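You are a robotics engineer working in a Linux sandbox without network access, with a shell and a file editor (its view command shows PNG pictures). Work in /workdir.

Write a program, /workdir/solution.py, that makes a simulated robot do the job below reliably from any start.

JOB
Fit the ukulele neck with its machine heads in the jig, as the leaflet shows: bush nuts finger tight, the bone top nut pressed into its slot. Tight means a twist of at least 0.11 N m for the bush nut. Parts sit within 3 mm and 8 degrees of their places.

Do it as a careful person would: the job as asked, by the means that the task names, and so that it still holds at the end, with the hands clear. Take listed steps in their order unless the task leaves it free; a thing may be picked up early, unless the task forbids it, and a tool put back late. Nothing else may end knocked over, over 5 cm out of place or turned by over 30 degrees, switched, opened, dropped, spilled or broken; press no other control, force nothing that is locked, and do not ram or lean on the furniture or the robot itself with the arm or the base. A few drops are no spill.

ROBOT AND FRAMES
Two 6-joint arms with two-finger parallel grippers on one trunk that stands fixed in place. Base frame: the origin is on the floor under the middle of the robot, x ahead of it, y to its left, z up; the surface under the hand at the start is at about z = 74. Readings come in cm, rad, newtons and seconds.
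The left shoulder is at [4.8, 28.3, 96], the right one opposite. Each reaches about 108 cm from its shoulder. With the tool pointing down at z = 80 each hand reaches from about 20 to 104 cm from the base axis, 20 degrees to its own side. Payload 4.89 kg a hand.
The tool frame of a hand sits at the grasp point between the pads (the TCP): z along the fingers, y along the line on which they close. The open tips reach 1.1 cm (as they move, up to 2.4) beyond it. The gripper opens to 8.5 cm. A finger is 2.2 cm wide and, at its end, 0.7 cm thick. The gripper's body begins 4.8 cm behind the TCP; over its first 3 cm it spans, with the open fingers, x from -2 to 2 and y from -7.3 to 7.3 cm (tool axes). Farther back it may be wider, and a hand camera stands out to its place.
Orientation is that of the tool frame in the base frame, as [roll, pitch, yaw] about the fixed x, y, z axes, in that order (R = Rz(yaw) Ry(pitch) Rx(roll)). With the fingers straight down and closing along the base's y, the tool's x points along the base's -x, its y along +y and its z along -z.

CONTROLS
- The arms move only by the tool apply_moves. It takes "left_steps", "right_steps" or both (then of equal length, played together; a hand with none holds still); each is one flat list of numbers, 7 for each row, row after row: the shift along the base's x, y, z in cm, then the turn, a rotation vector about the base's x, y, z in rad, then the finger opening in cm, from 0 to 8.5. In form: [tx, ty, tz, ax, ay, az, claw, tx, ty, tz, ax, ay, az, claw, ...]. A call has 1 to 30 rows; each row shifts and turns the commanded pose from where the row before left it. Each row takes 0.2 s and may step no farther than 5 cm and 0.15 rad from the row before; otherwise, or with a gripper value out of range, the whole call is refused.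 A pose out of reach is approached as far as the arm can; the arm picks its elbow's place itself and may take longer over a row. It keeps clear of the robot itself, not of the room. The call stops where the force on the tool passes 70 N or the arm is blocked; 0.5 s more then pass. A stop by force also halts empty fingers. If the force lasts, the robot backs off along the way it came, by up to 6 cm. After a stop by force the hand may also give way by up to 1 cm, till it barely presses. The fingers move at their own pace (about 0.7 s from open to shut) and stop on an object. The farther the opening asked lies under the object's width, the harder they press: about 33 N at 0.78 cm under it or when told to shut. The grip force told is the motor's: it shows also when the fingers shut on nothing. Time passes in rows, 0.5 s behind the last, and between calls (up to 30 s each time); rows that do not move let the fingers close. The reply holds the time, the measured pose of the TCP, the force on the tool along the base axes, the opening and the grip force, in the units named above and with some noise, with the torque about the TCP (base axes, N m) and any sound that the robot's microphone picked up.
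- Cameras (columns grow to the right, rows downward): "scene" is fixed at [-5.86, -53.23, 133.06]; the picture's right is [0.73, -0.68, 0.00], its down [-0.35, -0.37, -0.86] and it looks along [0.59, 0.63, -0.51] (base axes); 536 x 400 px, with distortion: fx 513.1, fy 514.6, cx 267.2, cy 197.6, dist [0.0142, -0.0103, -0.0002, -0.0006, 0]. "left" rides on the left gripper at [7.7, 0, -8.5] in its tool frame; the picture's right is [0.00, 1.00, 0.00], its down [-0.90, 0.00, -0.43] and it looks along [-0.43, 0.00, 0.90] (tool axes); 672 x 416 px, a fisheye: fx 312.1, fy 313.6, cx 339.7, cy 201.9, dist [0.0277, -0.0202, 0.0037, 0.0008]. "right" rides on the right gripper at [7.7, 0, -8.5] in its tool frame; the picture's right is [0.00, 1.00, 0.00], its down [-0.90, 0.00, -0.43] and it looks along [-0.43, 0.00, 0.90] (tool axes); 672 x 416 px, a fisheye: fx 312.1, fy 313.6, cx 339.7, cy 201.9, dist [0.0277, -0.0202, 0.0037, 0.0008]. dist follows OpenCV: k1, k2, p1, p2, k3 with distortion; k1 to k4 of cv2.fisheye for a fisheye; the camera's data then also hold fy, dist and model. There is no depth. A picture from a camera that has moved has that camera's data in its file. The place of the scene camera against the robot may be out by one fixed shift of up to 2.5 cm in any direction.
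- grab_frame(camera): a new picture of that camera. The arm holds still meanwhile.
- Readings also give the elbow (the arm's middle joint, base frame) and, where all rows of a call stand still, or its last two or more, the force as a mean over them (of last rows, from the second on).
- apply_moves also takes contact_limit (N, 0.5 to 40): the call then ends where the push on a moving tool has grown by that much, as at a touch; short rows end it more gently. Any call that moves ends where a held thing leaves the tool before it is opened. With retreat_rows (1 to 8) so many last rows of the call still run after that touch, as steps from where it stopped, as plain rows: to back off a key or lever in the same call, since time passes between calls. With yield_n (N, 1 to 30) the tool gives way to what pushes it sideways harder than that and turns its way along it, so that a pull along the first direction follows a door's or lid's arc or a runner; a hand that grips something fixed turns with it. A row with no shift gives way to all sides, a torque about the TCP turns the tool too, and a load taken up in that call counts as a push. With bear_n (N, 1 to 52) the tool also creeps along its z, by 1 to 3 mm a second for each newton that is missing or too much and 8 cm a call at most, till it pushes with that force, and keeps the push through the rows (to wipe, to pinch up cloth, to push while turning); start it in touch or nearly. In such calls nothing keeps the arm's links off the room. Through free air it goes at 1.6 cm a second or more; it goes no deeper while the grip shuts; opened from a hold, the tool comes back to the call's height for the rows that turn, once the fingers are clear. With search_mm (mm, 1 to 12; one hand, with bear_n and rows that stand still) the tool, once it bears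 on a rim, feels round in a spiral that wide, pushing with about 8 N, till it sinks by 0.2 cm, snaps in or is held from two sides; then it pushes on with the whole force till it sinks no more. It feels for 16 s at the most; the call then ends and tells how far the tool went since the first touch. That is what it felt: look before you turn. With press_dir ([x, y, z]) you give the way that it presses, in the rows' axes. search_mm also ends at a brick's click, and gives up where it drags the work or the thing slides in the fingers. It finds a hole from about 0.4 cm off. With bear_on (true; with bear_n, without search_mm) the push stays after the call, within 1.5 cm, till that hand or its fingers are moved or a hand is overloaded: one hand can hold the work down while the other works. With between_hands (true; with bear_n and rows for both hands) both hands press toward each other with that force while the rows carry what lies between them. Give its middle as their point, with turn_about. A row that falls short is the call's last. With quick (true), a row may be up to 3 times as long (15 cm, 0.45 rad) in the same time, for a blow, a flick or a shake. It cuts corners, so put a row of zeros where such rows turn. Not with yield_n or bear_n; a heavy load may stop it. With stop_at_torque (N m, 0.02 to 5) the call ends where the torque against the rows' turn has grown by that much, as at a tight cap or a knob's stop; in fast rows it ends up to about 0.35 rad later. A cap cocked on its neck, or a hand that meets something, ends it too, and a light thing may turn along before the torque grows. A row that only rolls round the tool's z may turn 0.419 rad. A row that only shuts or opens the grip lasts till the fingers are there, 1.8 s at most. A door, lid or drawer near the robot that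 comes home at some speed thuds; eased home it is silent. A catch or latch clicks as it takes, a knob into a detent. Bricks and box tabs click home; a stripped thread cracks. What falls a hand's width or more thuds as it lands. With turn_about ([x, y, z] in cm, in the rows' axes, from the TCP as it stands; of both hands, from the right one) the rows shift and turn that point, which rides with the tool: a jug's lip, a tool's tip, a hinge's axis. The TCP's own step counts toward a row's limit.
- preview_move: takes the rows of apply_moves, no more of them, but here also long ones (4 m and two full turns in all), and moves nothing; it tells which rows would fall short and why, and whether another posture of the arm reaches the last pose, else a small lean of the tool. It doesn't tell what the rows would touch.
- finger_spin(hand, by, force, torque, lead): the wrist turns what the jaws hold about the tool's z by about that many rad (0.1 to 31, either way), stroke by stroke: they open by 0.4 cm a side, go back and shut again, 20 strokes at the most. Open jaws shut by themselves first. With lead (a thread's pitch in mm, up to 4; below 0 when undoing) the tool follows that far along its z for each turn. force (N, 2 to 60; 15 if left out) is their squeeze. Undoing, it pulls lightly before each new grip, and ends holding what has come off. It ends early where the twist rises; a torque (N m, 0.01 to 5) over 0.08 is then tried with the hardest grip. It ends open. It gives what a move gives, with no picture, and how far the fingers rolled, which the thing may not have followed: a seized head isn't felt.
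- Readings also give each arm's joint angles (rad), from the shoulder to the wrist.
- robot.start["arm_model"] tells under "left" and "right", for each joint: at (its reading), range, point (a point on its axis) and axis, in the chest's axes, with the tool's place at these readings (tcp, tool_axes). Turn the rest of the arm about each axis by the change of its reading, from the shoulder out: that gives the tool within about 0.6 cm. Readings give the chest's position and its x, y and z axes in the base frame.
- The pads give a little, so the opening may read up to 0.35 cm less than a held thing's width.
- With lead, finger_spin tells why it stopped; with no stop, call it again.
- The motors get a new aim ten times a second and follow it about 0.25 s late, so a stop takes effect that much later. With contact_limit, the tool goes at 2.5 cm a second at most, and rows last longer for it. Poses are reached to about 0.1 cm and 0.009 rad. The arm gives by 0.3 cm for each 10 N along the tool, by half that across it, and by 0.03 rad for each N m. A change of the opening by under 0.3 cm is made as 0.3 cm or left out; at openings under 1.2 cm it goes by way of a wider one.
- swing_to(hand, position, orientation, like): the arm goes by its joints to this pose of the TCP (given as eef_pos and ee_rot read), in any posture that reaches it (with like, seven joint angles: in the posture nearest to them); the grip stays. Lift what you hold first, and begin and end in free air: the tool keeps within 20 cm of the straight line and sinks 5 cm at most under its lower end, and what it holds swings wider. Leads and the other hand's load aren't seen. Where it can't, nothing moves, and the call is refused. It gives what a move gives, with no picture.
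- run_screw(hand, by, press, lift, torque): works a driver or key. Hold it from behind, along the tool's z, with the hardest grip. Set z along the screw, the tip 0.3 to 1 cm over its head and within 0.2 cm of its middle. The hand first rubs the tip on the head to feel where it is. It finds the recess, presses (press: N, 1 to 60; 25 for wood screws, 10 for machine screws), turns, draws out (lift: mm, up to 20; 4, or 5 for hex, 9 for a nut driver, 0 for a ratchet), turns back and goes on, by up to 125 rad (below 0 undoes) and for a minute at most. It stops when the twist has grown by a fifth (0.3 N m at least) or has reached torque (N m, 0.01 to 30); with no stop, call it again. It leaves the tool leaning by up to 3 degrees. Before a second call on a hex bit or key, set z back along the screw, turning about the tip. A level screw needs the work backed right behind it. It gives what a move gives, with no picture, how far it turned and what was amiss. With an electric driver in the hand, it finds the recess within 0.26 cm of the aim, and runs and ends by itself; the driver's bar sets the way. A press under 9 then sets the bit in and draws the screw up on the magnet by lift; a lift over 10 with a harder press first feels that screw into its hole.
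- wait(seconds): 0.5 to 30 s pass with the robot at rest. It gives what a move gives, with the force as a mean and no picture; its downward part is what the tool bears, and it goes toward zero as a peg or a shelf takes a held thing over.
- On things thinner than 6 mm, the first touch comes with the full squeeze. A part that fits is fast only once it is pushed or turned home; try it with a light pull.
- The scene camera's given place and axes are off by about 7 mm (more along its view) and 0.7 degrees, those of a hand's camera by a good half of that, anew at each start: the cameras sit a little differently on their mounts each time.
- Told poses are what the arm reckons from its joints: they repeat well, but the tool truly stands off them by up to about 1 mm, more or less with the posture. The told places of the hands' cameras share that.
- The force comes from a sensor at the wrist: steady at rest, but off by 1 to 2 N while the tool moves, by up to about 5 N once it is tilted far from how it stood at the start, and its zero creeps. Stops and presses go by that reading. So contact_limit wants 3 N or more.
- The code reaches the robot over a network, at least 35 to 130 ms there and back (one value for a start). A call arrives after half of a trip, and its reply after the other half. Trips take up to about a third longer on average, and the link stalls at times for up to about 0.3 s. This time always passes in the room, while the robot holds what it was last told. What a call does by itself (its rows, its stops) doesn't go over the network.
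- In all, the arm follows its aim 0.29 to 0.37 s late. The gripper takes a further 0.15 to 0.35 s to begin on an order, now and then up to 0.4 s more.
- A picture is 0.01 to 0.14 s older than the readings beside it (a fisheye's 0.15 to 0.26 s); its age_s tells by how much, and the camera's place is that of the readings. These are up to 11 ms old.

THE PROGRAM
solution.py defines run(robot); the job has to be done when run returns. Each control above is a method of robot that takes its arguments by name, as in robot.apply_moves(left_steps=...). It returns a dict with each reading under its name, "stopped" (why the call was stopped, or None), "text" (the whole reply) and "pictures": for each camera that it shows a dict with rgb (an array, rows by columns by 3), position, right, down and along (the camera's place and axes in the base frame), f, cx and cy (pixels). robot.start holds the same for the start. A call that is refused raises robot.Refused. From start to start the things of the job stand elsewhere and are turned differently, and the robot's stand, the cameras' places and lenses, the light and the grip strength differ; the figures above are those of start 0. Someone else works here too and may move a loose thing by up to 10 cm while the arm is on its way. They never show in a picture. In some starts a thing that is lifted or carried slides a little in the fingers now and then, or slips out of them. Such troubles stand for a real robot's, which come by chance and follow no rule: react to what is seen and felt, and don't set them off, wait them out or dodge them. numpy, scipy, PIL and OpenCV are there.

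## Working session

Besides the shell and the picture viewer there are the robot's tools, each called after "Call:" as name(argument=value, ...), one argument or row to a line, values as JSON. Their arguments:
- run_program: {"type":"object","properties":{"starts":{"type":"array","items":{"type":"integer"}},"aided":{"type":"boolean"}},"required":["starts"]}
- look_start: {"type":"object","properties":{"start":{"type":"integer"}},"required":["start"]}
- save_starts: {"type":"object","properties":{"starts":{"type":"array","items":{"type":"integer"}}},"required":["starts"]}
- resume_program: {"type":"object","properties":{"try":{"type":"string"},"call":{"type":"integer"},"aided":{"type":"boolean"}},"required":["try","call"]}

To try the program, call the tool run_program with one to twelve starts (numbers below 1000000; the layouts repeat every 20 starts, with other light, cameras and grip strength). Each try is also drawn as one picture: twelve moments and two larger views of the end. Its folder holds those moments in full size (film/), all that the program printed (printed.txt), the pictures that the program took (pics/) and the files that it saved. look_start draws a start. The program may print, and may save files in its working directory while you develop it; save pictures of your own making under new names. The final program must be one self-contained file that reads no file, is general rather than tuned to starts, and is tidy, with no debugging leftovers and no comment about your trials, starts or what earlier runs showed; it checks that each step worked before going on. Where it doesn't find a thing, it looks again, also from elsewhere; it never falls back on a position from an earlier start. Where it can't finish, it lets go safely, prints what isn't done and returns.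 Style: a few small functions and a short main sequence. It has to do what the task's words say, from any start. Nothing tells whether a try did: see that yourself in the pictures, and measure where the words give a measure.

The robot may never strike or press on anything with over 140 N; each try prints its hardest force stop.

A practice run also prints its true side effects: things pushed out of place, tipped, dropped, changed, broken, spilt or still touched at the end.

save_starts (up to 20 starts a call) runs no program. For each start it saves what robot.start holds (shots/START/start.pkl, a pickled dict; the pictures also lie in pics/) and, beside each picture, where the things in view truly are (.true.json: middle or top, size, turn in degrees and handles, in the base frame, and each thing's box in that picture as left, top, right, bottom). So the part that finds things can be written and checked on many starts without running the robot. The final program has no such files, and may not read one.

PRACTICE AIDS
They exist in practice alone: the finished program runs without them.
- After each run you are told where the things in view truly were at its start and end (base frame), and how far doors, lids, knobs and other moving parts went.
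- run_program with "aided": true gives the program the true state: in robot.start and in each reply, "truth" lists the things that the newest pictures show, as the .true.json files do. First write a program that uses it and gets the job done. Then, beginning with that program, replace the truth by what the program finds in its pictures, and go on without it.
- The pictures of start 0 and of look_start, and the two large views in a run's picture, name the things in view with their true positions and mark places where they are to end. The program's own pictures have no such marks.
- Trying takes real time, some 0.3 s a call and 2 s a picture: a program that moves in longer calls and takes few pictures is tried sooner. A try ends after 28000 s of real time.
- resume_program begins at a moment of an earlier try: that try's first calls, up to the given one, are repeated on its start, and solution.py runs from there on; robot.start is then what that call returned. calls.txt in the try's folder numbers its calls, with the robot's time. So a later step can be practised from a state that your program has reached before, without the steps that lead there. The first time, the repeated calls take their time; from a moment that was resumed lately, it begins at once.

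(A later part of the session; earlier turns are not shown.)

Call:
run_program(
  starts=[260,261,262,263,264,265,266,267,272,277],
)

```text
start 260: the program ran to its end; ended at 2233 s after 984 calls; force stops 0; side effects: none; picture: runs/057_start260/film.png
truly, at the start (base frame, cm): ukulele neck middle [41.0, -5.2, 76.7], turned -90.0 degrees; machine head middle [60.1, 23.0, 76.3], turned 54.0 degrees; bush washer middle [53.3, -7.5, 75.7], turned -90.0 degrees; machine head middle [52.2, 16.6, 76.3], turned -58.0 degrees; bush washer middle [53.3, -11.7, 75.7], turned -90.0 degrees; machine head middle [50.1, 26.0, 76.3], turned 55.0 degrees; bush washer middle [53.3, -15.9, 75.7], turned -90.0 degrees; machine head middle [49.7, 0.7, 76.3], turned -60.0 degrees; bush washer middle [53.3, -20.1, 75.7], turned -90.0 degrees; bush nut middle [34.4, -1.8, 74.4], turned -151.0 degrees; bush nut middle [35.4, 2.8, 74.4], turned -4.0 degrees; bush nut middle [48.7, 11.0, 74.4], turned -80.0 degrees; bush nut middle [52.0, -4.2, 74.9], turned -76.0 degrees; bone top nut middle [57.0, -30.0, 74.5], turned -153.0 degrees; address label middle [58.8, 34.0, 81.5], turned -90.0 degrees; label feeder middle [63.1, 34.0, 77.7], turned -90.0 degrees
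truly, at the end (base frame, cm): ukulele neck middle [64.1, -5.2, 77.5], turned -90.0 degrees; machine head middle [67.5, 6.8, 77.5], turned -92.0 degrees; bush washer middle [66.1, 7.0, 77.8], turned 61.0 degrees; machine head middle [60.5, 7.2, 77.5], turned 89.0 degrees; bush washer middle [66.1, 12.2, 77.8], turned -122.0 degrees; machine head middle [60.5, 12.4, 77.5], turned 88.0 degrees; bush washer middle [61.9, 7.0, 77.8], turned -127.0 degrees; machine head middle [67.5, 12.0, 77.5], turned -92.0 degrees; bush washer middle [61.9, 12.2, 77.8], turned -118.0 degrees; bush nut middle [66.1, 7.0, 78.3], turned -78.0 degrees; bush nut middle [61.9, 7.0, 78.3], turned 89.0 degrees; bush nut middle [61.9, 12.2, 78.3], turned 162.0 degrees; bush nut middle [66.1, 12.2, 78.3], turned 131.0 degrees; bone top nut middle [64.0, 3.3, 78.6], turned -90.0 degrees; new board middle [52.5, -50.0, 75.2], turned -90.0 degrees; address label middle [58.8, 34.0, 81.5], turned -90.0 degrees
truly, parts that move: blue mailer right outer wall turns from 90 (shut) to 0 (open) degrees: -0 at the start, -0 to -0 on the way, -0 at the end; blue mailer right wall top turns from 90 (shut) to 0 (open) degrees: -0 at the start, -0 to -0 on the way, -0 at the end; blue mailer right inner wall turns from 90 (shut) to 0 (open) degrees: -0 at the start, -0 to -0 on the way, -0 at the end
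Done: machine heads into the jig
Done: neck onto the posts
Done: washers onto the posts
Trying again: stopped in row 7 (left hand): the held thing left the tool; the commanded pose is now the measured one
Trying again: a bush nut isn't where it was last seen
Done: bush nuts onto the posts
Done: bush nuts tight
Done: bone nut into its slot

start 261: the program ran to its end; ended at 1906 s after 806 calls; force stops 0; side effects: none; picture: runs/057_start261/film.png
truly, at the start (base frame, cm): ukulele neck middle [54.3, -13.5, 76.7], turned -7.0 degrees; machine head middle [47.8, 8.9, 76.3], turned 26.0 degrees; bush washer middle [53.3, -7.5, 75.7], turned -90.0 degrees; machine head middle [39.4, 17.8, 76.3], turned 38.0 degrees; bush washer middle [53.3, -11.7, 75.8], turned -90.0 degrees; machine head middle [62.8, 23.8, 76.3], turned -55.0 degrees; bush washer middle [53.2, -16.2, 75.7], turned -93.0 degrees; machine head middle [49.0, 18.5, 76.3], turned 30.0 degrees; bush washer middle [53.3, -20.1, 75.7], turned -90.0 degrees; bush nut middle [46.9, -0.3, 74.4], turned 164.0 degrees; bush nut middle [52.9, -31.0, 74.4], turned -162.0 degrees; bush nut middle [53.6, -1.3, 74.4], turned -118.0 degrees; bush nut middle [54.2, -24.2, 75.2], turned 1.0 degrees; bone top nut middle [41.2, -27.8, 74.5], turned 59.0 degrees; address label middle [58.8, 34.0, 81.5], turned -90.0 degrees; label feeder middle [63.1, 34.0, 77.7], turned -90.0 degrees
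truly, at the end (base frame, cm): ukulele neck middle [64.0, -5.2, 77.5], turned -90.0 degrees; machine head middle [67.5, 6.8, 77.5], turned -92.0 degrees; bush washer middle [66.1, 12.2, 77.8], turned -122.0 degrees; machine head middle [60.5, 7.2, 77.5], turned 88.0 degrees; bush washer middle [61.9, 7.0, 77.8], turned 60.0 degrees; machine head middle [67.5, 12.0, 77.5], turned -92.0 degrees; bush washer middle [66.1, 7.0, 77.8], turned 60.0 degrees; machine head middle [60.5, 12.4, 77.5], turned 89.0 degrees; bush washer middle [61.9, 12.2, 77.8], turned -120.0 degrees; bush nut middle [66.1, 7.0, 78.3], turned 99.0 degrees; bush nut middle [61.9, 12.2, 78.3], turned 160.0 degrees; bush nut middle [66.1, 12.2, 78.3], turned -140.0 degrees; bush nut middle [61.9, 7.0, 78.3], turned 161.0 degrees; bone top nut middle [64.0, 3.3, 78.6], turned -90.0 degrees; new board middle [52.5, -50.0, 75.2], turned -90.0 degrees; blue mailer right inner wall middle [48.2, 43.9, 74.1], turned to -0.0 degrees (shut 90.0, open 0.0)
truly, parts that move: blue mailer right outer wall turns from 90 (shut) to 0 (open) degrees: -0 at the start, -0 to -0 on the way, -0 at the end; blue mailer right wall top turns from 90 (shut) to 0 (open) degrees: -0 at the start, -0 to -0 on the way, -0 at the end; blue mailer right inner wall turns from 90 (shut) to 0 (open) degrees: -0 at the start, -0 to -0 on the way, -0 at the end
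Done: machine heads into the jig
Done: neck onto the posts
Trying again: stopped in row 1 (left hand): the held thing left the tool; the commanded pose is now the measured one
Done: washers onto the posts
Done: bush nuts onto the posts
Done: bush nuts tight
Done: bone nut into its slot

start 262: the program ran to its end; ended at 3965 s after 1807 calls; force stops 0; side effects: none; picture: runs/057_start262/film.png
truly, at the start (base frame, cm): ukulele neck middle [39.1, -2.4, 76.7], turned -86.0 degrees; machine head middle [50.0, 27.2, 76.3], turned 11.0 degrees; bush washer middle [53.3, -2.5, 75.7], turned -90.0 degrees; machine head middle [56.2, 25.4, 76.3], turned 176.0 degrees; bush washer middle [53.3, -6.7, 75.7], turned -90.0 degrees; machine head middle [49.4, 11.5, 76.3], turned 96.0 degrees; bush washer middle [53.3, -10.9, 75.7], turned -90.0 degrees; machine head middle [53.6, 5.9, 76.3], turned -102.0 degrees; bush washer middle [53.3, -15.1, 75.7], turned -90.0 degrees; bush nut middle [52.9, 34.9, 74.4], turned 61.0 degrees; bush nut middle [53.7, -20.4, 75.2], turned -16.0 degrees; bush nut middle [57.1, -6.3, 74.4], turned -19.0 degrees; bush nut middle [49.4, -23.8, 74.8], turned -179.0 degrees; bone top nut middle [43.9, -25.5, 74.5], turned -86.0 degrees; address label middle [58.8, 39.0, 81.5], turned -90.0 degrees; label feeder middle [63.1, 39.0, 77.7], turned -90.0 degrees
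truly, at the end (base frame, cm): ukulele neck middle [64.1, -0.2, 77.5], turned -90.0 degrees; machine head middle [67.5, 17.0, 77.5], turned -92.0 degrees; bush washer middle [61.9, 17.2, 77.8], turned 60.0 degrees; machine head middle [67.5, 11.8, 77.5], turned -92.0 degrees; bush washer middle [61.9, 12.0, 77.8], turned -121.0 degrees; machine head middle [60.5, 12.2, 77.5], turned 88.0 degrees; bush washer middle [66.1, 17.2, 77.8], turned -123.0 degrees; machine head middle [60.5, 17.4, 77.5], turned 89.0 degrees; bush washer middle [66.1, 12.0, 77.8], turned -124.0 degrees; bush nut middle [66.1, 12.0, 78.3], turned -18.0 degrees; bush nut middle [61.9, 17.2, 78.3], turned -81.0 degrees; bush nut middle [61.9, 12.0, 78.3], turned 90.0 degrees; bush nut middle [66.1, 17.2, 78.3], turned -79.0 degrees; bone top nut middle [64.1, 8.3, 78.6], turned 90.0 degrees; blue mailer right inner wall middle [48.2, 48.9, 74.1], turned to -0.0 degrees (shut 90.0, open 0.0); blue mailer right wall top middle [48.2, 52.0, 74.1], turned to -0.0 degrees (shut 90.0, open 0.0)
truly, parts that move: blue mailer right wall top turns from 90 (shut) to 0 (open) degrees: -0 at the start, -0 to -0 on the way, -0 at the end; blue mailer right inner wall turns from 90 (shut) to 0 (open) degrees: -0 at the start, -0 to -0 on the way, -0 at the end
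Trying again: stopped in row 5 (left hand): the held thing left the tool; the commanded pose is now the measured one
Trying again: stopped in row 1 (left hand): the held thing left the tool; the commanded pose is now the measured one
Trying again: stopped in row 2 (left hand): the held thing left the tool; the commanded pose is now the measured one
Trying again: stopped in row 1 (left hand): the held thing left the tool; the commanded pose is now the measured one
Trying again: stopped in row 3 (left hand): the held thing left the tool; the commanded pose is now the measured one
Trying again: stopped in row 3 (left hand): the held thing left the tool; the commanded pose is now the measured one
Trying again: stopped in row 3 (left hand): the held thing left the tool; the commanded pose is now the measured one
Trying again: stopped in row 3 (left hand): the held thing left the tool; the commanded pose is now the measured one
Trying again: stopped in row 3 (left hand): the held thing left the tool; the commanded pose is now the measured one
Trying again: stopped in row 1 (left hand): the held thing left the tool; the commanded pose is now the measured one
Trying again: stopped in row 1 (left hand): the held thing left the tool; the commanded pose is now the measured one
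Trying again: stopped in row 1 (left hand): the held thing left the tool; the commanded pose is now the measured one
Trying again: stopped in row 3 (left hand): the held thing left the tool; the commanded pose is now the measured one
Trying again: stopped in row 3 (left hand): the held thing left the tool; the commanded pose is now the measured one
Trying again: stopped in row 3 (left hand): the held thing left the tool; the commanded pose is now the measured one
Trying again: stopped in row 3 (left hand): the held thing left the tool; the commanded pose is now the measured one
Trying again: stopped in row 5 (left hand): the held thing left the tool; the commanded pose is now the measured one
Done: machine heads into the jig
Done: neck onto the posts
Done: washers onto the posts
Done: bush nuts onto the posts
Done: bush nuts tight
Trying again: stopped in row 1 (left hand): the held thing left the tool; the commanded pose is now the measured one
Trying again: the part has slipped out
Done: bone nut into its slot

start 263: the program ran to its end; ended at 1914 s after 769 calls; force stops 0; side effects: none; picture: runs/057_start263/film.png
truly, at the start (base frame, cm): ukulele neck middle [45.9, 1.3, 76.7], turned -90.0 degrees; machine head middle [52.2, 26.8, 76.3], turned -169.0 degrees; bush washer middle [58.3, -2.5, 75.7], turned -90.0 degrees; machine head middle [62.2, 22.5, 76.3], turned -161.0 degrees; bush washer middle [58.3, -6.7, 75.7], turned -90.0 degrees; machine head middle [53.5, 6.1, 76.3], turned -163.0 degrees; bush washer middle [58.3, -10.9, 75.7], turned -90.0 degrees; machine head middle [60.4, 8.8, 76.3], turned 138.0 degrees; bush washer middle [58.3, -15.1, 75.7], turned -90.0 degrees; bush nut middle [52.0, -10.7, 74.8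], turned -85.0 degrees; bush nut middle [62.4, -23.5, 74.4], turned -167.0 degrees; bush nut middle [61.7, 2.4, 74.4], turned -44.0 degrees; bush nut middle [50.1, -24.3, 74.4], turned 161.0 degrees; bone top nut middle [40.0, 3.1, 74.5], turned 12.0 degrees; address label middle [63.8, 39.0, 81.5], turned -90.0 degrees; fittings board middle [56.5, -11.5, 74.8], turned -90.0 degrees
truly, at the end (base frame, cm): ukulele neck middle [69.1, -0.2, 77.5], turned -90.0 degrees; machine head middle [65.5, 17.4, 77.5], turned 89.0 degrees; bush washer middle [66.9, 17.2, 77.8], turned -126.0 degrees; machine head middle [72.5, 17.0, 77.5], turned -92.0 degrees; bush washer middle [66.9, 12.0, 77.8], turned -119.0 degrees; machine head middle [65.5, 12.2, 77.5], turned 89.0 degrees; bush washer middle [71.1, 12.0, 77.8], turned -119.0 degrees; machine head middle [72.6, 11.8, 77.5], turned -91.0 degrees; bush washer middle [71.1, 17.2, 77.8], turned -123.0 degrees; bush nut middle [71.1, 17.2, 78.3], turned 42.0 degrees; bush nut middle [71.1, 12.0, 78.3], turned 102.0 degrees; bush nut middle [66.9, 17.2, 78.3], turned 108.0 degrees; bush nut middle [66.9, 12.0, 78.3], turned 43.0 degrees; bone top nut middle [69.0, 8.3, 78.6], turned -90.0 degrees; blue mailer right front ear middle [45.3, 56.3, 74.1], turned to -0.0 degrees (shut 90.0, open 0.0); blue mailer right inner wall middle [53.2, 48.9, 74.1], turned to -0.0 degrees (shut 90.0, open 0.0)
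truly, parts that move: blue mailer right front ear turns from 90 (shut) to 0 (open) degrees: -0 at the start, -0 to -0 on the way, -0 at the end; blue mailer right inner wall turns from 90 (shut) to 0 (open) degrees: -0 at the start, -0 to -0 on the way, -0 at the end; blue mailer right wall top turns from 90 (shut) to 0 (open) degrees: -0 at the start, -0 to -0 on the way, -0 at the end
Done: machine heads into the jig
Done: neck onto the posts
Done: washers onto the posts
Trying again: stopped in row 6 (left hand): the held thing left the tool; the commanded pose is now the measured one
Done: bush nuts onto the posts
Done: bush nuts tight
Done: bone nut into its slot

start 264: the program ran to its end; ended at 1851 s after 738 calls; force stops 0; side effects: none; picture: runs/057_start264/film.png
truly, at the start (base frame, cm): ukulele neck middle [51.0, 4.8, 76.7], turned -90.0 degrees; machine head middle [64.6, 28.7, 76.3], turned -73.0 degrees; bush washer middle [61.6, 4.5, 75.7], turned -88.0 degrees; machine head middle [59.6, 22.6, 76.3], turned 63.0 degrees; bush washer middle [61.8, 0.3, 75.7], turned -88.0 degrees; machine head middle [48.3, 30.4, 76.3], turned 51.0 degrees; bush washer middle [61.9, -3.9, 75.7], turned -88.0 degrees; machine head middle [55.6, 33.8, 76.3], turned -45.0 degrees; bush washer middle [62.1, -8.1, 75.7], turned -88.0 degrees; bush nut middle [44.5, 2.8, 74.4], turned -85.0 degrees; bush nut middle [62.3, 10.1, 74.4], turned -7.0 degrees; bush nut middle [60.4, 17.6, 74.4], turned 71.0 degrees; bush nut middle [59.6, -19.7, 74.4], turned -177.0 degrees; bone top nut middle [67.0, -22.0, 74.6], turned 151.0 degrees; address label middle [68.8, 44.0, 81.5], turned -90.0 degrees; back plate middle [72.0, -38.0, 74.8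], turned -90.0 degrees
truly, at the end (base frame, cm): ukulele neck middle [74.1, 4.8, 77.5], turned -90.0 degrees; machine head middle [77.5, 16.8, 77.5], turned -92.0 degrees; bush washer middle [76.1, 22.2, 77.8], turned -119.0 degrees; machine head middle [70.5, 22.4, 77.5], turned 89.0 degrees; bush washer middle [71.9, 22.2, 77.8], turned -120.0 degrees; machine head middle [77.5, 22.0, 77.5], turned -92.0 degrees; bush washer middle [71.9, 17.0, 77.8], turned -120.0 degrees; machine head middle [70.5, 17.2, 77.5], turned 90.0 degrees; bush washer middle [76.1, 17.0, 77.8], turned -115.0 degrees; bush nut middle [71.9, 22.2, 78.3], turned -140.0 degrees; bush nut middle [76.1, 22.2, 78.3], turned -21.0 degrees; bush nut middle [76.1, 17.0, 78.3], turned -78.0 degrees; bush nut middle [71.9, 17.0, 78.3], turned 39.0 degrees; bone top nut middle [74.0, 13.3, 78.6], turned -90.0 degrees; blue mailer right front ear middle [50.3, 61.3, 74.1], turned to -0.0 degrees (shut 90.0, open 0.0); blue mailer right inner wall middle [58.2, 53.9, 74.1], turned to -0.0 degrees (shut 90.0, open 0.0)
truly, parts that move: blue mailer right front ear turns from 90 (shut) to 0 (open) degrees: -0 at the start, -0 to -0 on the way, -0 at the end; blue mailer right inner wall turns from 90 (shut) to 0 (open) degrees: -0 at the start, -0 to -0 on the way, -0 at the end
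Done: machine heads into the jig
Done: neck onto the posts
Done: washers onto the posts
Done: bush nuts onto the posts
Done: bush nuts tight
Done: bone nut into its slot

start 265: the program ran to its end; ended at 1917 s after 831 calls; force stops 0; side effects: none; picture: runs/057_start265/film.png
truly, at the start (base frame, cm): ukulele neck middle [45.8, 0.5, 76.7], turned -90.0 degrees; machine head middle [49.3, 29.5, 76.3], turned -15.0 degrees; bush washer middle [58.1, -2.0, 75.7], turned -91.0 degrees; machine head middle [55.5, 21.6, 76.3], turned -94.0 degrees; bush washer middle [58.0, -6.2, 75.7], turned -91.0 degrees; machine head middle [55.2, 12.9, 76.3], turned -89.0 degrees; bush washer middle [58.0, -10.4, 75.7], turned -91.0 degrees; machine head middle [57.7, 5.5, 76.3], turned -73.0 degrees; bush washer middle [57.9, -14.6, 75.7], turned -91.0 degrees; bush nut middle [52.0, 4.2, 74.4], turned -36.0 degrees; bush nut middle [61.2, 15.5, 74.4], turned -149.0 degrees; bush nut middle [61.8, 0.3, 74.4], turned 82.0 degrees; bush nut middle [39.3, 8.1, 74.4], turned 141.0 degrees; bone top nut middle [62.9, -12.5, 74.5], turned 175.0 degrees; address label middle [63.8, 39.0, 81.5], turned -90.0 degrees; label feeder middle [68.1, 39.0, 77.7], turned -90.0 degrees
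truly, at the end (base frame, cm): ukulele neck middle [69.1, -0.2, 77.5], turned -90.0 degrees; machine head middle [65.5, 17.4, 77.5], turned 89.0 degrees; bush washer middle [66.9, 12.0, 77.8], turned -131.0 degrees; machine head middle [72.5, 17.0, 77.5], turned -92.0 degrees; bush washer middle [66.9, 17.2, 77.8], turned -120.0 degrees; machine head middle [65.5, 12.2, 77.5], turned 88.0 degrees; bush washer middle [71.1, 12.0, 77.8], turned 59.0 degrees; machine head middle [72.5, 11.8, 77.5], turned -92.0 degrees; bush washer middle [71.1, 17.2, 77.8], turned -125.0 degrees; bush nut middle [66.9, 12.0, 78.3], turned -76.0 degrees; bush nut middle [71.1, 17.2, 78.3], turned 168.0 degrees; bush nut middle [71.1, 12.0, 78.3], turned -136.0 degrees; bush nut middle [66.9, 17.2, 78.3], turned 102.0 degrees; bone top nut middle [69.1, 8.3, 78.6], turned -89.0 degrees; blue mailer right front ear middle [45.3, 56.3, 74.1], turned to -0.0 degrees (shut 90.0, open 0.0); blue mailer right inner wall middle [53.2, 48.9, 74.1], turned to -0.0 degrees (shut 90.0, open 0.0)
truly, parts that move: blue mailer right front ear turns from 90 (shut) to 0 (open) degrees: -0 at the start, -0 to -0 on the way, -0 at the end; blue mailer right inner wall turns from 90 (shut) to 0 (open) degrees: -0 at the start, -0 to -0 on the way, -0 at the end
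Done: machine heads into the jig
Done: neck onto the posts
Done: washers onto the posts
Trying again: stopped in row 3 (left hand): the held thing left the tool; the commanded pose is now the measured one
Done: bush nuts onto the posts
Done: bush nuts tight
Done: bone nut into its slot

start 266: the program ran to its end; ended at 2287 s after 978 calls; force stops 0; side effects: none; picture: runs/057_start266/film.png
truly, at the start (base frame, cm): ukulele neck middle [51.5, 6.7, 76.7], turned 93.0 degrees; machine head middle [61.7, 14.0, 76.3], turned -171.0 degrees; bush washer middle [63.3, -7.5, 75.7], turned -90.0 degrees; machine head middle [62.4, 25.3, 76.3], turned -164.0 degrees; bush washer middle [63.3, -11.7, 75.7], turned -90.0 degrees; machine head middle [62.5, 4.8, 76.3], turned 94.0 degrees; bush washer middle [63.3, -15.9, 75.7], turned -90.0 degrees; machine head middle [60.9, 0.1, 76.3], turned -93.0 degrees; bush washer middle [63.3, -20.1, 75.7], turned -90.0 degrees; bush nut middle [45.1, -20.4, 74.4], turned 162.0 degrees; bush nut middle [70.1, -29.2, 74.4], turned -19.0 degrees; bush nut middle [59.8, -29.8, 74.4], turned 32.0 degrees; bush nut middle [63.5, -3.9, 74.4], turned 49.0 degrees; bone top nut middle [56.3, -18.6, 74.5], turned -172.0 degrees; address label middle [68.8, 34.0, 81.5], turned -90.0 degrees; label feeder middle [73.1, 34.0, 77.7], turned -90.0 degrees
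truly, at the end (base frame, cm): ukulele neck middle [74.0, -5.2, 77.5], turned -90.0 degrees; machine head middle [77.5, 6.8, 77.5], turned -92.0 degrees; bush washer middle [76.1, 7.0, 77.8], turned -119.0 degrees; machine head middle [70.5, 12.4, 77.5], turned 88.0 degrees; bush washer middle [71.9, 12.2, 77.8], turned -122.0 degrees; machine head middle [70.5, 7.2, 77.5], turned 88.0 degrees; bush washer middle [71.9, 7.0, 77.8], turned -120.0 degrees; machine head middle [77.5, 12.0, 77.5], turned -92.0 degrees; bush washer middle [76.1, 12.2, 77.8], turned -119.0 degrees; bush nut middle [71.9, 12.2, 78.3], turned 112.0 degrees; bush nut middle [76.1, 12.2, 78.3], turned -141.0 degrees; bush nut middle [76.1, 7.0, 78.3], turned -78.0 degrees; bush nut middle [71.9, 7.0, 78.3], turned -78.0 degrees; bone top nut middle [74.0, 3.3, 78.6], turned 90.0 degrees; blue mailer right inner wall middle [58.2, 43.9, 74.1], turned to -0.0 degrees (shut 90.0, open 0.0); new board middle [62.5, -50.0, 75.2], turned -90.0 degrees
truly, parts that move: blue mailer right front ear turns from 90 (shut) to 0 (open) degrees: -0 at the start, -0 to -0 on the way, -0 at the end; blue mailer front wall turns from 90 (shut) to 0 (open) degrees: 0 at the start, 0 to 0 on the way, 0 at the end; blue mailer right inner wall turns from 90 (shut) to 0 (open) degrees: -0 at the start, -0 to -0 on the way, -0 at the end; blue mailer right wall top turns from 90 (shut) to 0 (open) degrees: -0 at the start, -0 to -0 on the way, -0 at the end; blue mailer right back ear turns from 90 (shut) to 0 (open) degrees: 0 at the start, 0 to 0 on the way, 0 at the end; blue mailer right lid wing turns from 90 (shut) to 0 (open) degrees: 0 at the start, 0 to 0 on the way, 0 at the end
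Done: machine heads into the jig
Done: neck onto the posts
Trying again: a washer isn't where it was last seen
Trying again: a washer isn't where it was last seen
Done: washers onto the posts
Trying again: stopped in row 1 (left hand): the held thing left the tool; the commanded pose is now the measured one
Trying again: stopped in row 3 (left hand): the held thing left the tool; the commanded pose is now the measured one
Done: bush nuts onto the posts
Done: bush nuts tight
Done: bone nut into its slot

start 267: the program ran to its end; ended at 2062 s after 902 calls; force stops 0; side effects: none; picture: runs/057_start267/film.png
truly, at the start (base frame, cm): ukulele neck middle [46.0, -5.2, 76.7], turned -90.0 degrees; machine head middle [69.3, 22.4, 76.3], turned -103.0 degrees; bush washer middle [58.3, -7.5, 75.7], turned -90.0 degrees; machine head middle [50.4, 19.9, 76.3], turned -139.0 degrees; bush washer middle [58.3, -11.7, 75.7], turned -90.0 degrees; machine head middle [53.9, 0.9, 76.3], turned -17.0 degrees; bush washer middle [58.3, -15.9, 75.7], turned -90.0 degrees; machine head middle [60.1, 6.7, 76.3], turned 179.0 degrees; bush washer middle [58.3, -20.1, 75.7], turned -90.0 degrees; bush nut middle [58.8, 0.9, 74.4], turned 20.0 degrees; bush nut middle [64.9, -29.9, 74.4], turned -68.0 degrees; bush nut middle [62.0, -10.5, 74.4], turned 74.0 degrees; bush nut middle [59.7, -2.8, 74.4], turned 167.0 degrees; bone top nut middle [52.6, -16.0, 75.3], turned 76.0 degrees; fittings board middle [56.5, -16.5, 74.8], turned -90.0 degrees; address label middle [63.8, 34.0, 81.5], turned -90.0 degrees
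truly, at the end (base frame, cm): ukulele neck middle [68.9, -5.2, 77.5], turned -90.0 degrees; machine head middle [65.4, 7.2, 77.5], turned 89.0 degrees; bush washer middle [66.9, 12.2, 77.8], turned -121.0 degrees; machine head middle [65.5, 12.4, 77.5], turned 89.0 degrees; bush washer middle [71.1, 7.0, 77.8], turned -118.0 degrees; machine head middle [72.5, 6.8, 77.5], turned -92.0 degrees; bush washer middle [71.1, 12.2, 77.8], turned -84.0 degrees; machine head middle [72.5, 12.0, 77.5], turned -92.0 degrees; bush washer middle [66.9, 7.0, 77.8], turned -122.0 degrees; bush nut middle [66.9, 12.2, 78.3], turned -139.0 degrees; bush nut middle [71.1, 12.2, 78.3], turned -78.0 degrees; bush nut middle [71.1, 7.0, 78.3], turned -169.0 degrees; bush nut middle [66.9, 7.0, 78.3], turned 44.0 degrees; bone top nut middle [69.0, 3.3, 78.6], turned -90.0 degrees; blue mailer right inner wall middle [53.2, 43.9, 74.1], turned to -0.0 degrees (shut 90.0, open 0.0); new board middle [57.5, -50.0, 75.2], turned -90.0 degrees
truly, parts that move: blue mailer right front ear turns from 90 (shut) to 0 (open) degrees: -0 at the start, -0 to -0 on the way, -0 at the end; blue mailer right outer wall turns from 90 (shut) to 0 (open) degrees: -0 at the start, -0 to -0 on the way, -0 at the end; blue mailer right inner wall turns from 90 (shut) to 0 (open) degrees: -0 at the start, -0 to -0 on the way, -0 at the end; blue mailer right wall top turns from 90 (shut) to 0 (open) degrees: -0 at the start, -0 to -0 on the way, -0 at the end
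Done: machine heads into the jig
Done: neck onto the posts
Trying again: stopped in row 4 (left hand): the held thing left the tool; the commanded pose is now the measured one
Done: washers onto the posts
Trying again: stopped in row 6 (right hand): the held thing left the tool; the commanded pose is now the measured one
Done: bush nuts onto the posts
Done: bush nuts tight
Done: bone nut into its slot

start 272: the program ran to its end; ended at 1909 s after 804 calls; force stops 0; side effects: none; picture: runs/057_start272/film.png
truly, at the start (base frame, cm): ukulele neck middle [59.9, -7.2, 76.8], turned -160.0 degrees; machine head middle [63.3, 33.9, 76.3], turned -117.0 degrees; bush washer middle [58.3, 2.5, 75.7], turned -90.0 degrees; machine head middle [59.6, 18.5, 76.3], turned 157.0 degrees; bush washer middle [58.3, -1.7, 75.7], turned -90.0 degrees; machine head middle [48.4, 29.6, 76.3], turned 52.0 degrees; bush washer middle [58.3, -5.9, 75.7], turned -90.0 degrees; machine head middle [57.0, 11.6, 76.3], turned -71.0 degrees; bush washer middle [58.3, -10.1, 75.7], turned -90.0 degrees; bush nut middle [54.5, 2.5, 75.2], turned -90.0 degrees; bush nut middle [59.6, 6.3, 74.4], turned 7.0 degrees; bush nut middle [61.7, -6.3, 74.4], turned 63.0 degrees; bush nut middle [52.1, -17.1, 74.8], turned 45.0 degrees; bone top nut middle [61.7, -17.7, 74.3], turned 18.0 degrees; address label middle [63.8, 44.0, 81.5], turned -90.0 degrees; label feeder middle [68.1, 44.0, 77.7], turned -90.0 degrees
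truly, at the end (base frame, cm): ukulele neck middle [69.1, 4.8, 77.5], turned -90.0 degrees; machine head middle [65.5, 17.2, 77.5], turned 88.0 degrees; bush washer middle [71.1, 22.2, 77.8], turned -119.0 degrees; machine head middle [72.5, 16.8, 77.5], turned -91.0 degrees; bush washer middle [66.9, 17.0, 77.8], turned -114.0 degrees; machine head middle [72.5, 22.0, 77.5], turned -92.0 degrees; bush washer middle [66.8, 22.2, 77.8], turned -122.0 degrees; machine head middle [65.5, 22.3, 77.5], turned 90.0 degrees; bush washer middle [71.1, 17.0, 77.8], turned -119.0 degrees; bush nut middle [66.9, 17.0, 78.3], turned 159.0 degrees; bush nut middle [71.1, 22.2, 78.3], turned -119.0 degrees; bush nut middle [66.9, 22.2, 78.3], turned 11.0 degrees; bush nut middle [71.1, 17.0, 78.3], turned 162.0 degrees; bone top nut middle [69.0, 13.3, 78.6], turned 91.0 degrees; phaser pedal middle [60.0, -56.0, 78.3], turned -90.0 degrees; address label middle [63.8, 44.0, 81.5], turned -90.0 degrees
truly, parts that move: blue mailer right inner wall turns from 90 (shut) to 0 (open) degrees: -0 at the start, -0 to -0 on the way, -0 at the end; blue mailer right front ear turns from 90 (shut) to 0 (open) degrees: -0 at the start, -0 to -0 on the way, -0 at the end; blue mailer right wall top turns from 90 (shut) to 0 (open) degrees: -0 at the start, -0 to -0 on the way, -0 at the end
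Done: machine heads into the jig
Done: neck onto the posts
Done: washers onto the posts
Done: bush nuts onto the posts
Done: bush nuts tight
Trying again: a bone nut isn't where it was last seen
Done: bone nut into its slot

start 277: the program ran to its end; ended at 2055 s after 866 calls; force stops 0; side effects: none; picture: runs/057_start277/film.png
truly, at the start (base frame, cm): ukulele neck middle [54.3, -4.9, 76.8], turned 170.0 degrees; machine head middle [48.7, 12.8, 76.3], turned -105.0 degrees; bush washer middle [53.3, -2.5, 75.8], turned -90.0 degrees; machine head middle [41.9, 30.1, 76.3], turned -72.0 degrees; bush washer middle [53.3, -6.7, 75.7], turned -90.0 degrees; machine head middle [50.5, 18.8, 76.3], turned 55.0 degrees; bush washer middle [53.3, -10.9, 75.7], turned -90.0 degrees; machine head middle [51.6, 7.1, 76.3], turned -84.0 degrees; bush washer middle [53.3, -15.1, 75.7], turned -90.0 degrees; bush nut middle [56.7, -21.4, 74.4], turned 45.0 degrees; bush nut middle [57.2, -0.5, 74.4], turned 135.0 degrees; bush nut middle [57.4, -14.6, 74.4], turned -116.0 degrees; bush nut middle [41.0, -22.1, 74.4], turned 24.0 degrees; bone top nut middle [50.7, -24.6, 74.3], turned 117.0 degrees; back plate middle [62.0, -43.0, 74.8], turned -90.0 degrees; new board middle [52.5, -45.0, 75.2], turned -90.0 degrees
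truly, at the end (base frame, cm): ukulele neck middle [64.1, -0.2, 77.5], turned -90.0 degrees; machine head middle [60.5, 12.2, 77.5], turned 88.0 degrees; bush washer middle [66.1, 17.2, 77.8], turned -120.0 degrees; machine head middle [67.5, 11.8, 77.5], turned -92.0 degrees; bush washer middle [66.1, 12.0, 77.8], turned 60.0 degrees; machine head middle [67.5, 17.0, 77.5], turned -92.0 degrees; bush washer middle [61.9, 17.2, 77.8], turned -121.0 degrees; machine head middle [60.5, 17.4, 77.5], turned 88.0 degrees; bush washer middle [61.9, 12.0, 77.8], turned -120.0 degrees; bush nut middle [66.1, 12.0, 78.3], turned 152.0 degrees; bush nut middle [66.1, 17.2, 78.3], turned -60.0 degrees; bush nut middle [61.9, 12.0, 78.3], turned 40.0 degrees; bush nut middle [61.9, 17.2, 78.3], turned -82.0 degrees; bone top nut middle [64.0, 8.3, 78.6], turned -90.0 degrees; blue mailer right inner wall middle [48.2, 48.9, 74.1], turned to -0.0 degrees (shut 90.0, open 0.0); blue mailer right wall top middle [48.2, 52.0, 74.1], turned to -0.0 degrees (shut 90.0, open 0.0)
truly, parts that move: blue mailer right inner wall turns from 90 (shut) to 0 (open) degrees: -0 at the start, -0 to -0 on the way, -0 at the end; blue mailer right wall top turns from 90 (shut) to 0 (open) degrees: -0 at the start, -0 to -0 on the way, -0 at the end; blue mailer right lid wing turns from 90 (shut) to 0 (open) degrees: 0 at the start, 0 to 0 on the way, 0 at the end
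Trying again: stopped in row 3 (left hand): the held thing left the tool; the commanded pose is now the measured one
Done: machine heads into the jig
Done: neck onto the posts
Done: washers onto the posts
Done: bush nuts onto the posts
Done: bush nuts tight
Trying again: a bone nut isn't where it was last seen
Done: bone nut into its slot
```

```bash
cd /workdir && ls runs/057_start262 && ls runs/057_start262/pics | wc -l && grep -n "left the tool" runs/057_start262/calls.txt | cut -c1-200 | head -30; head -5 runs/057_start262/calls.txt | cut -c1-300
```

```text
calls.txt
film
film.png
pics
printed.txt
solution.py
982
1 2.9 s apply_moves
2 5.2 s apply_moves
3 5.3 s grab_frame
4 7.3 s apply_moves
5 7.4 s grab_frame
```

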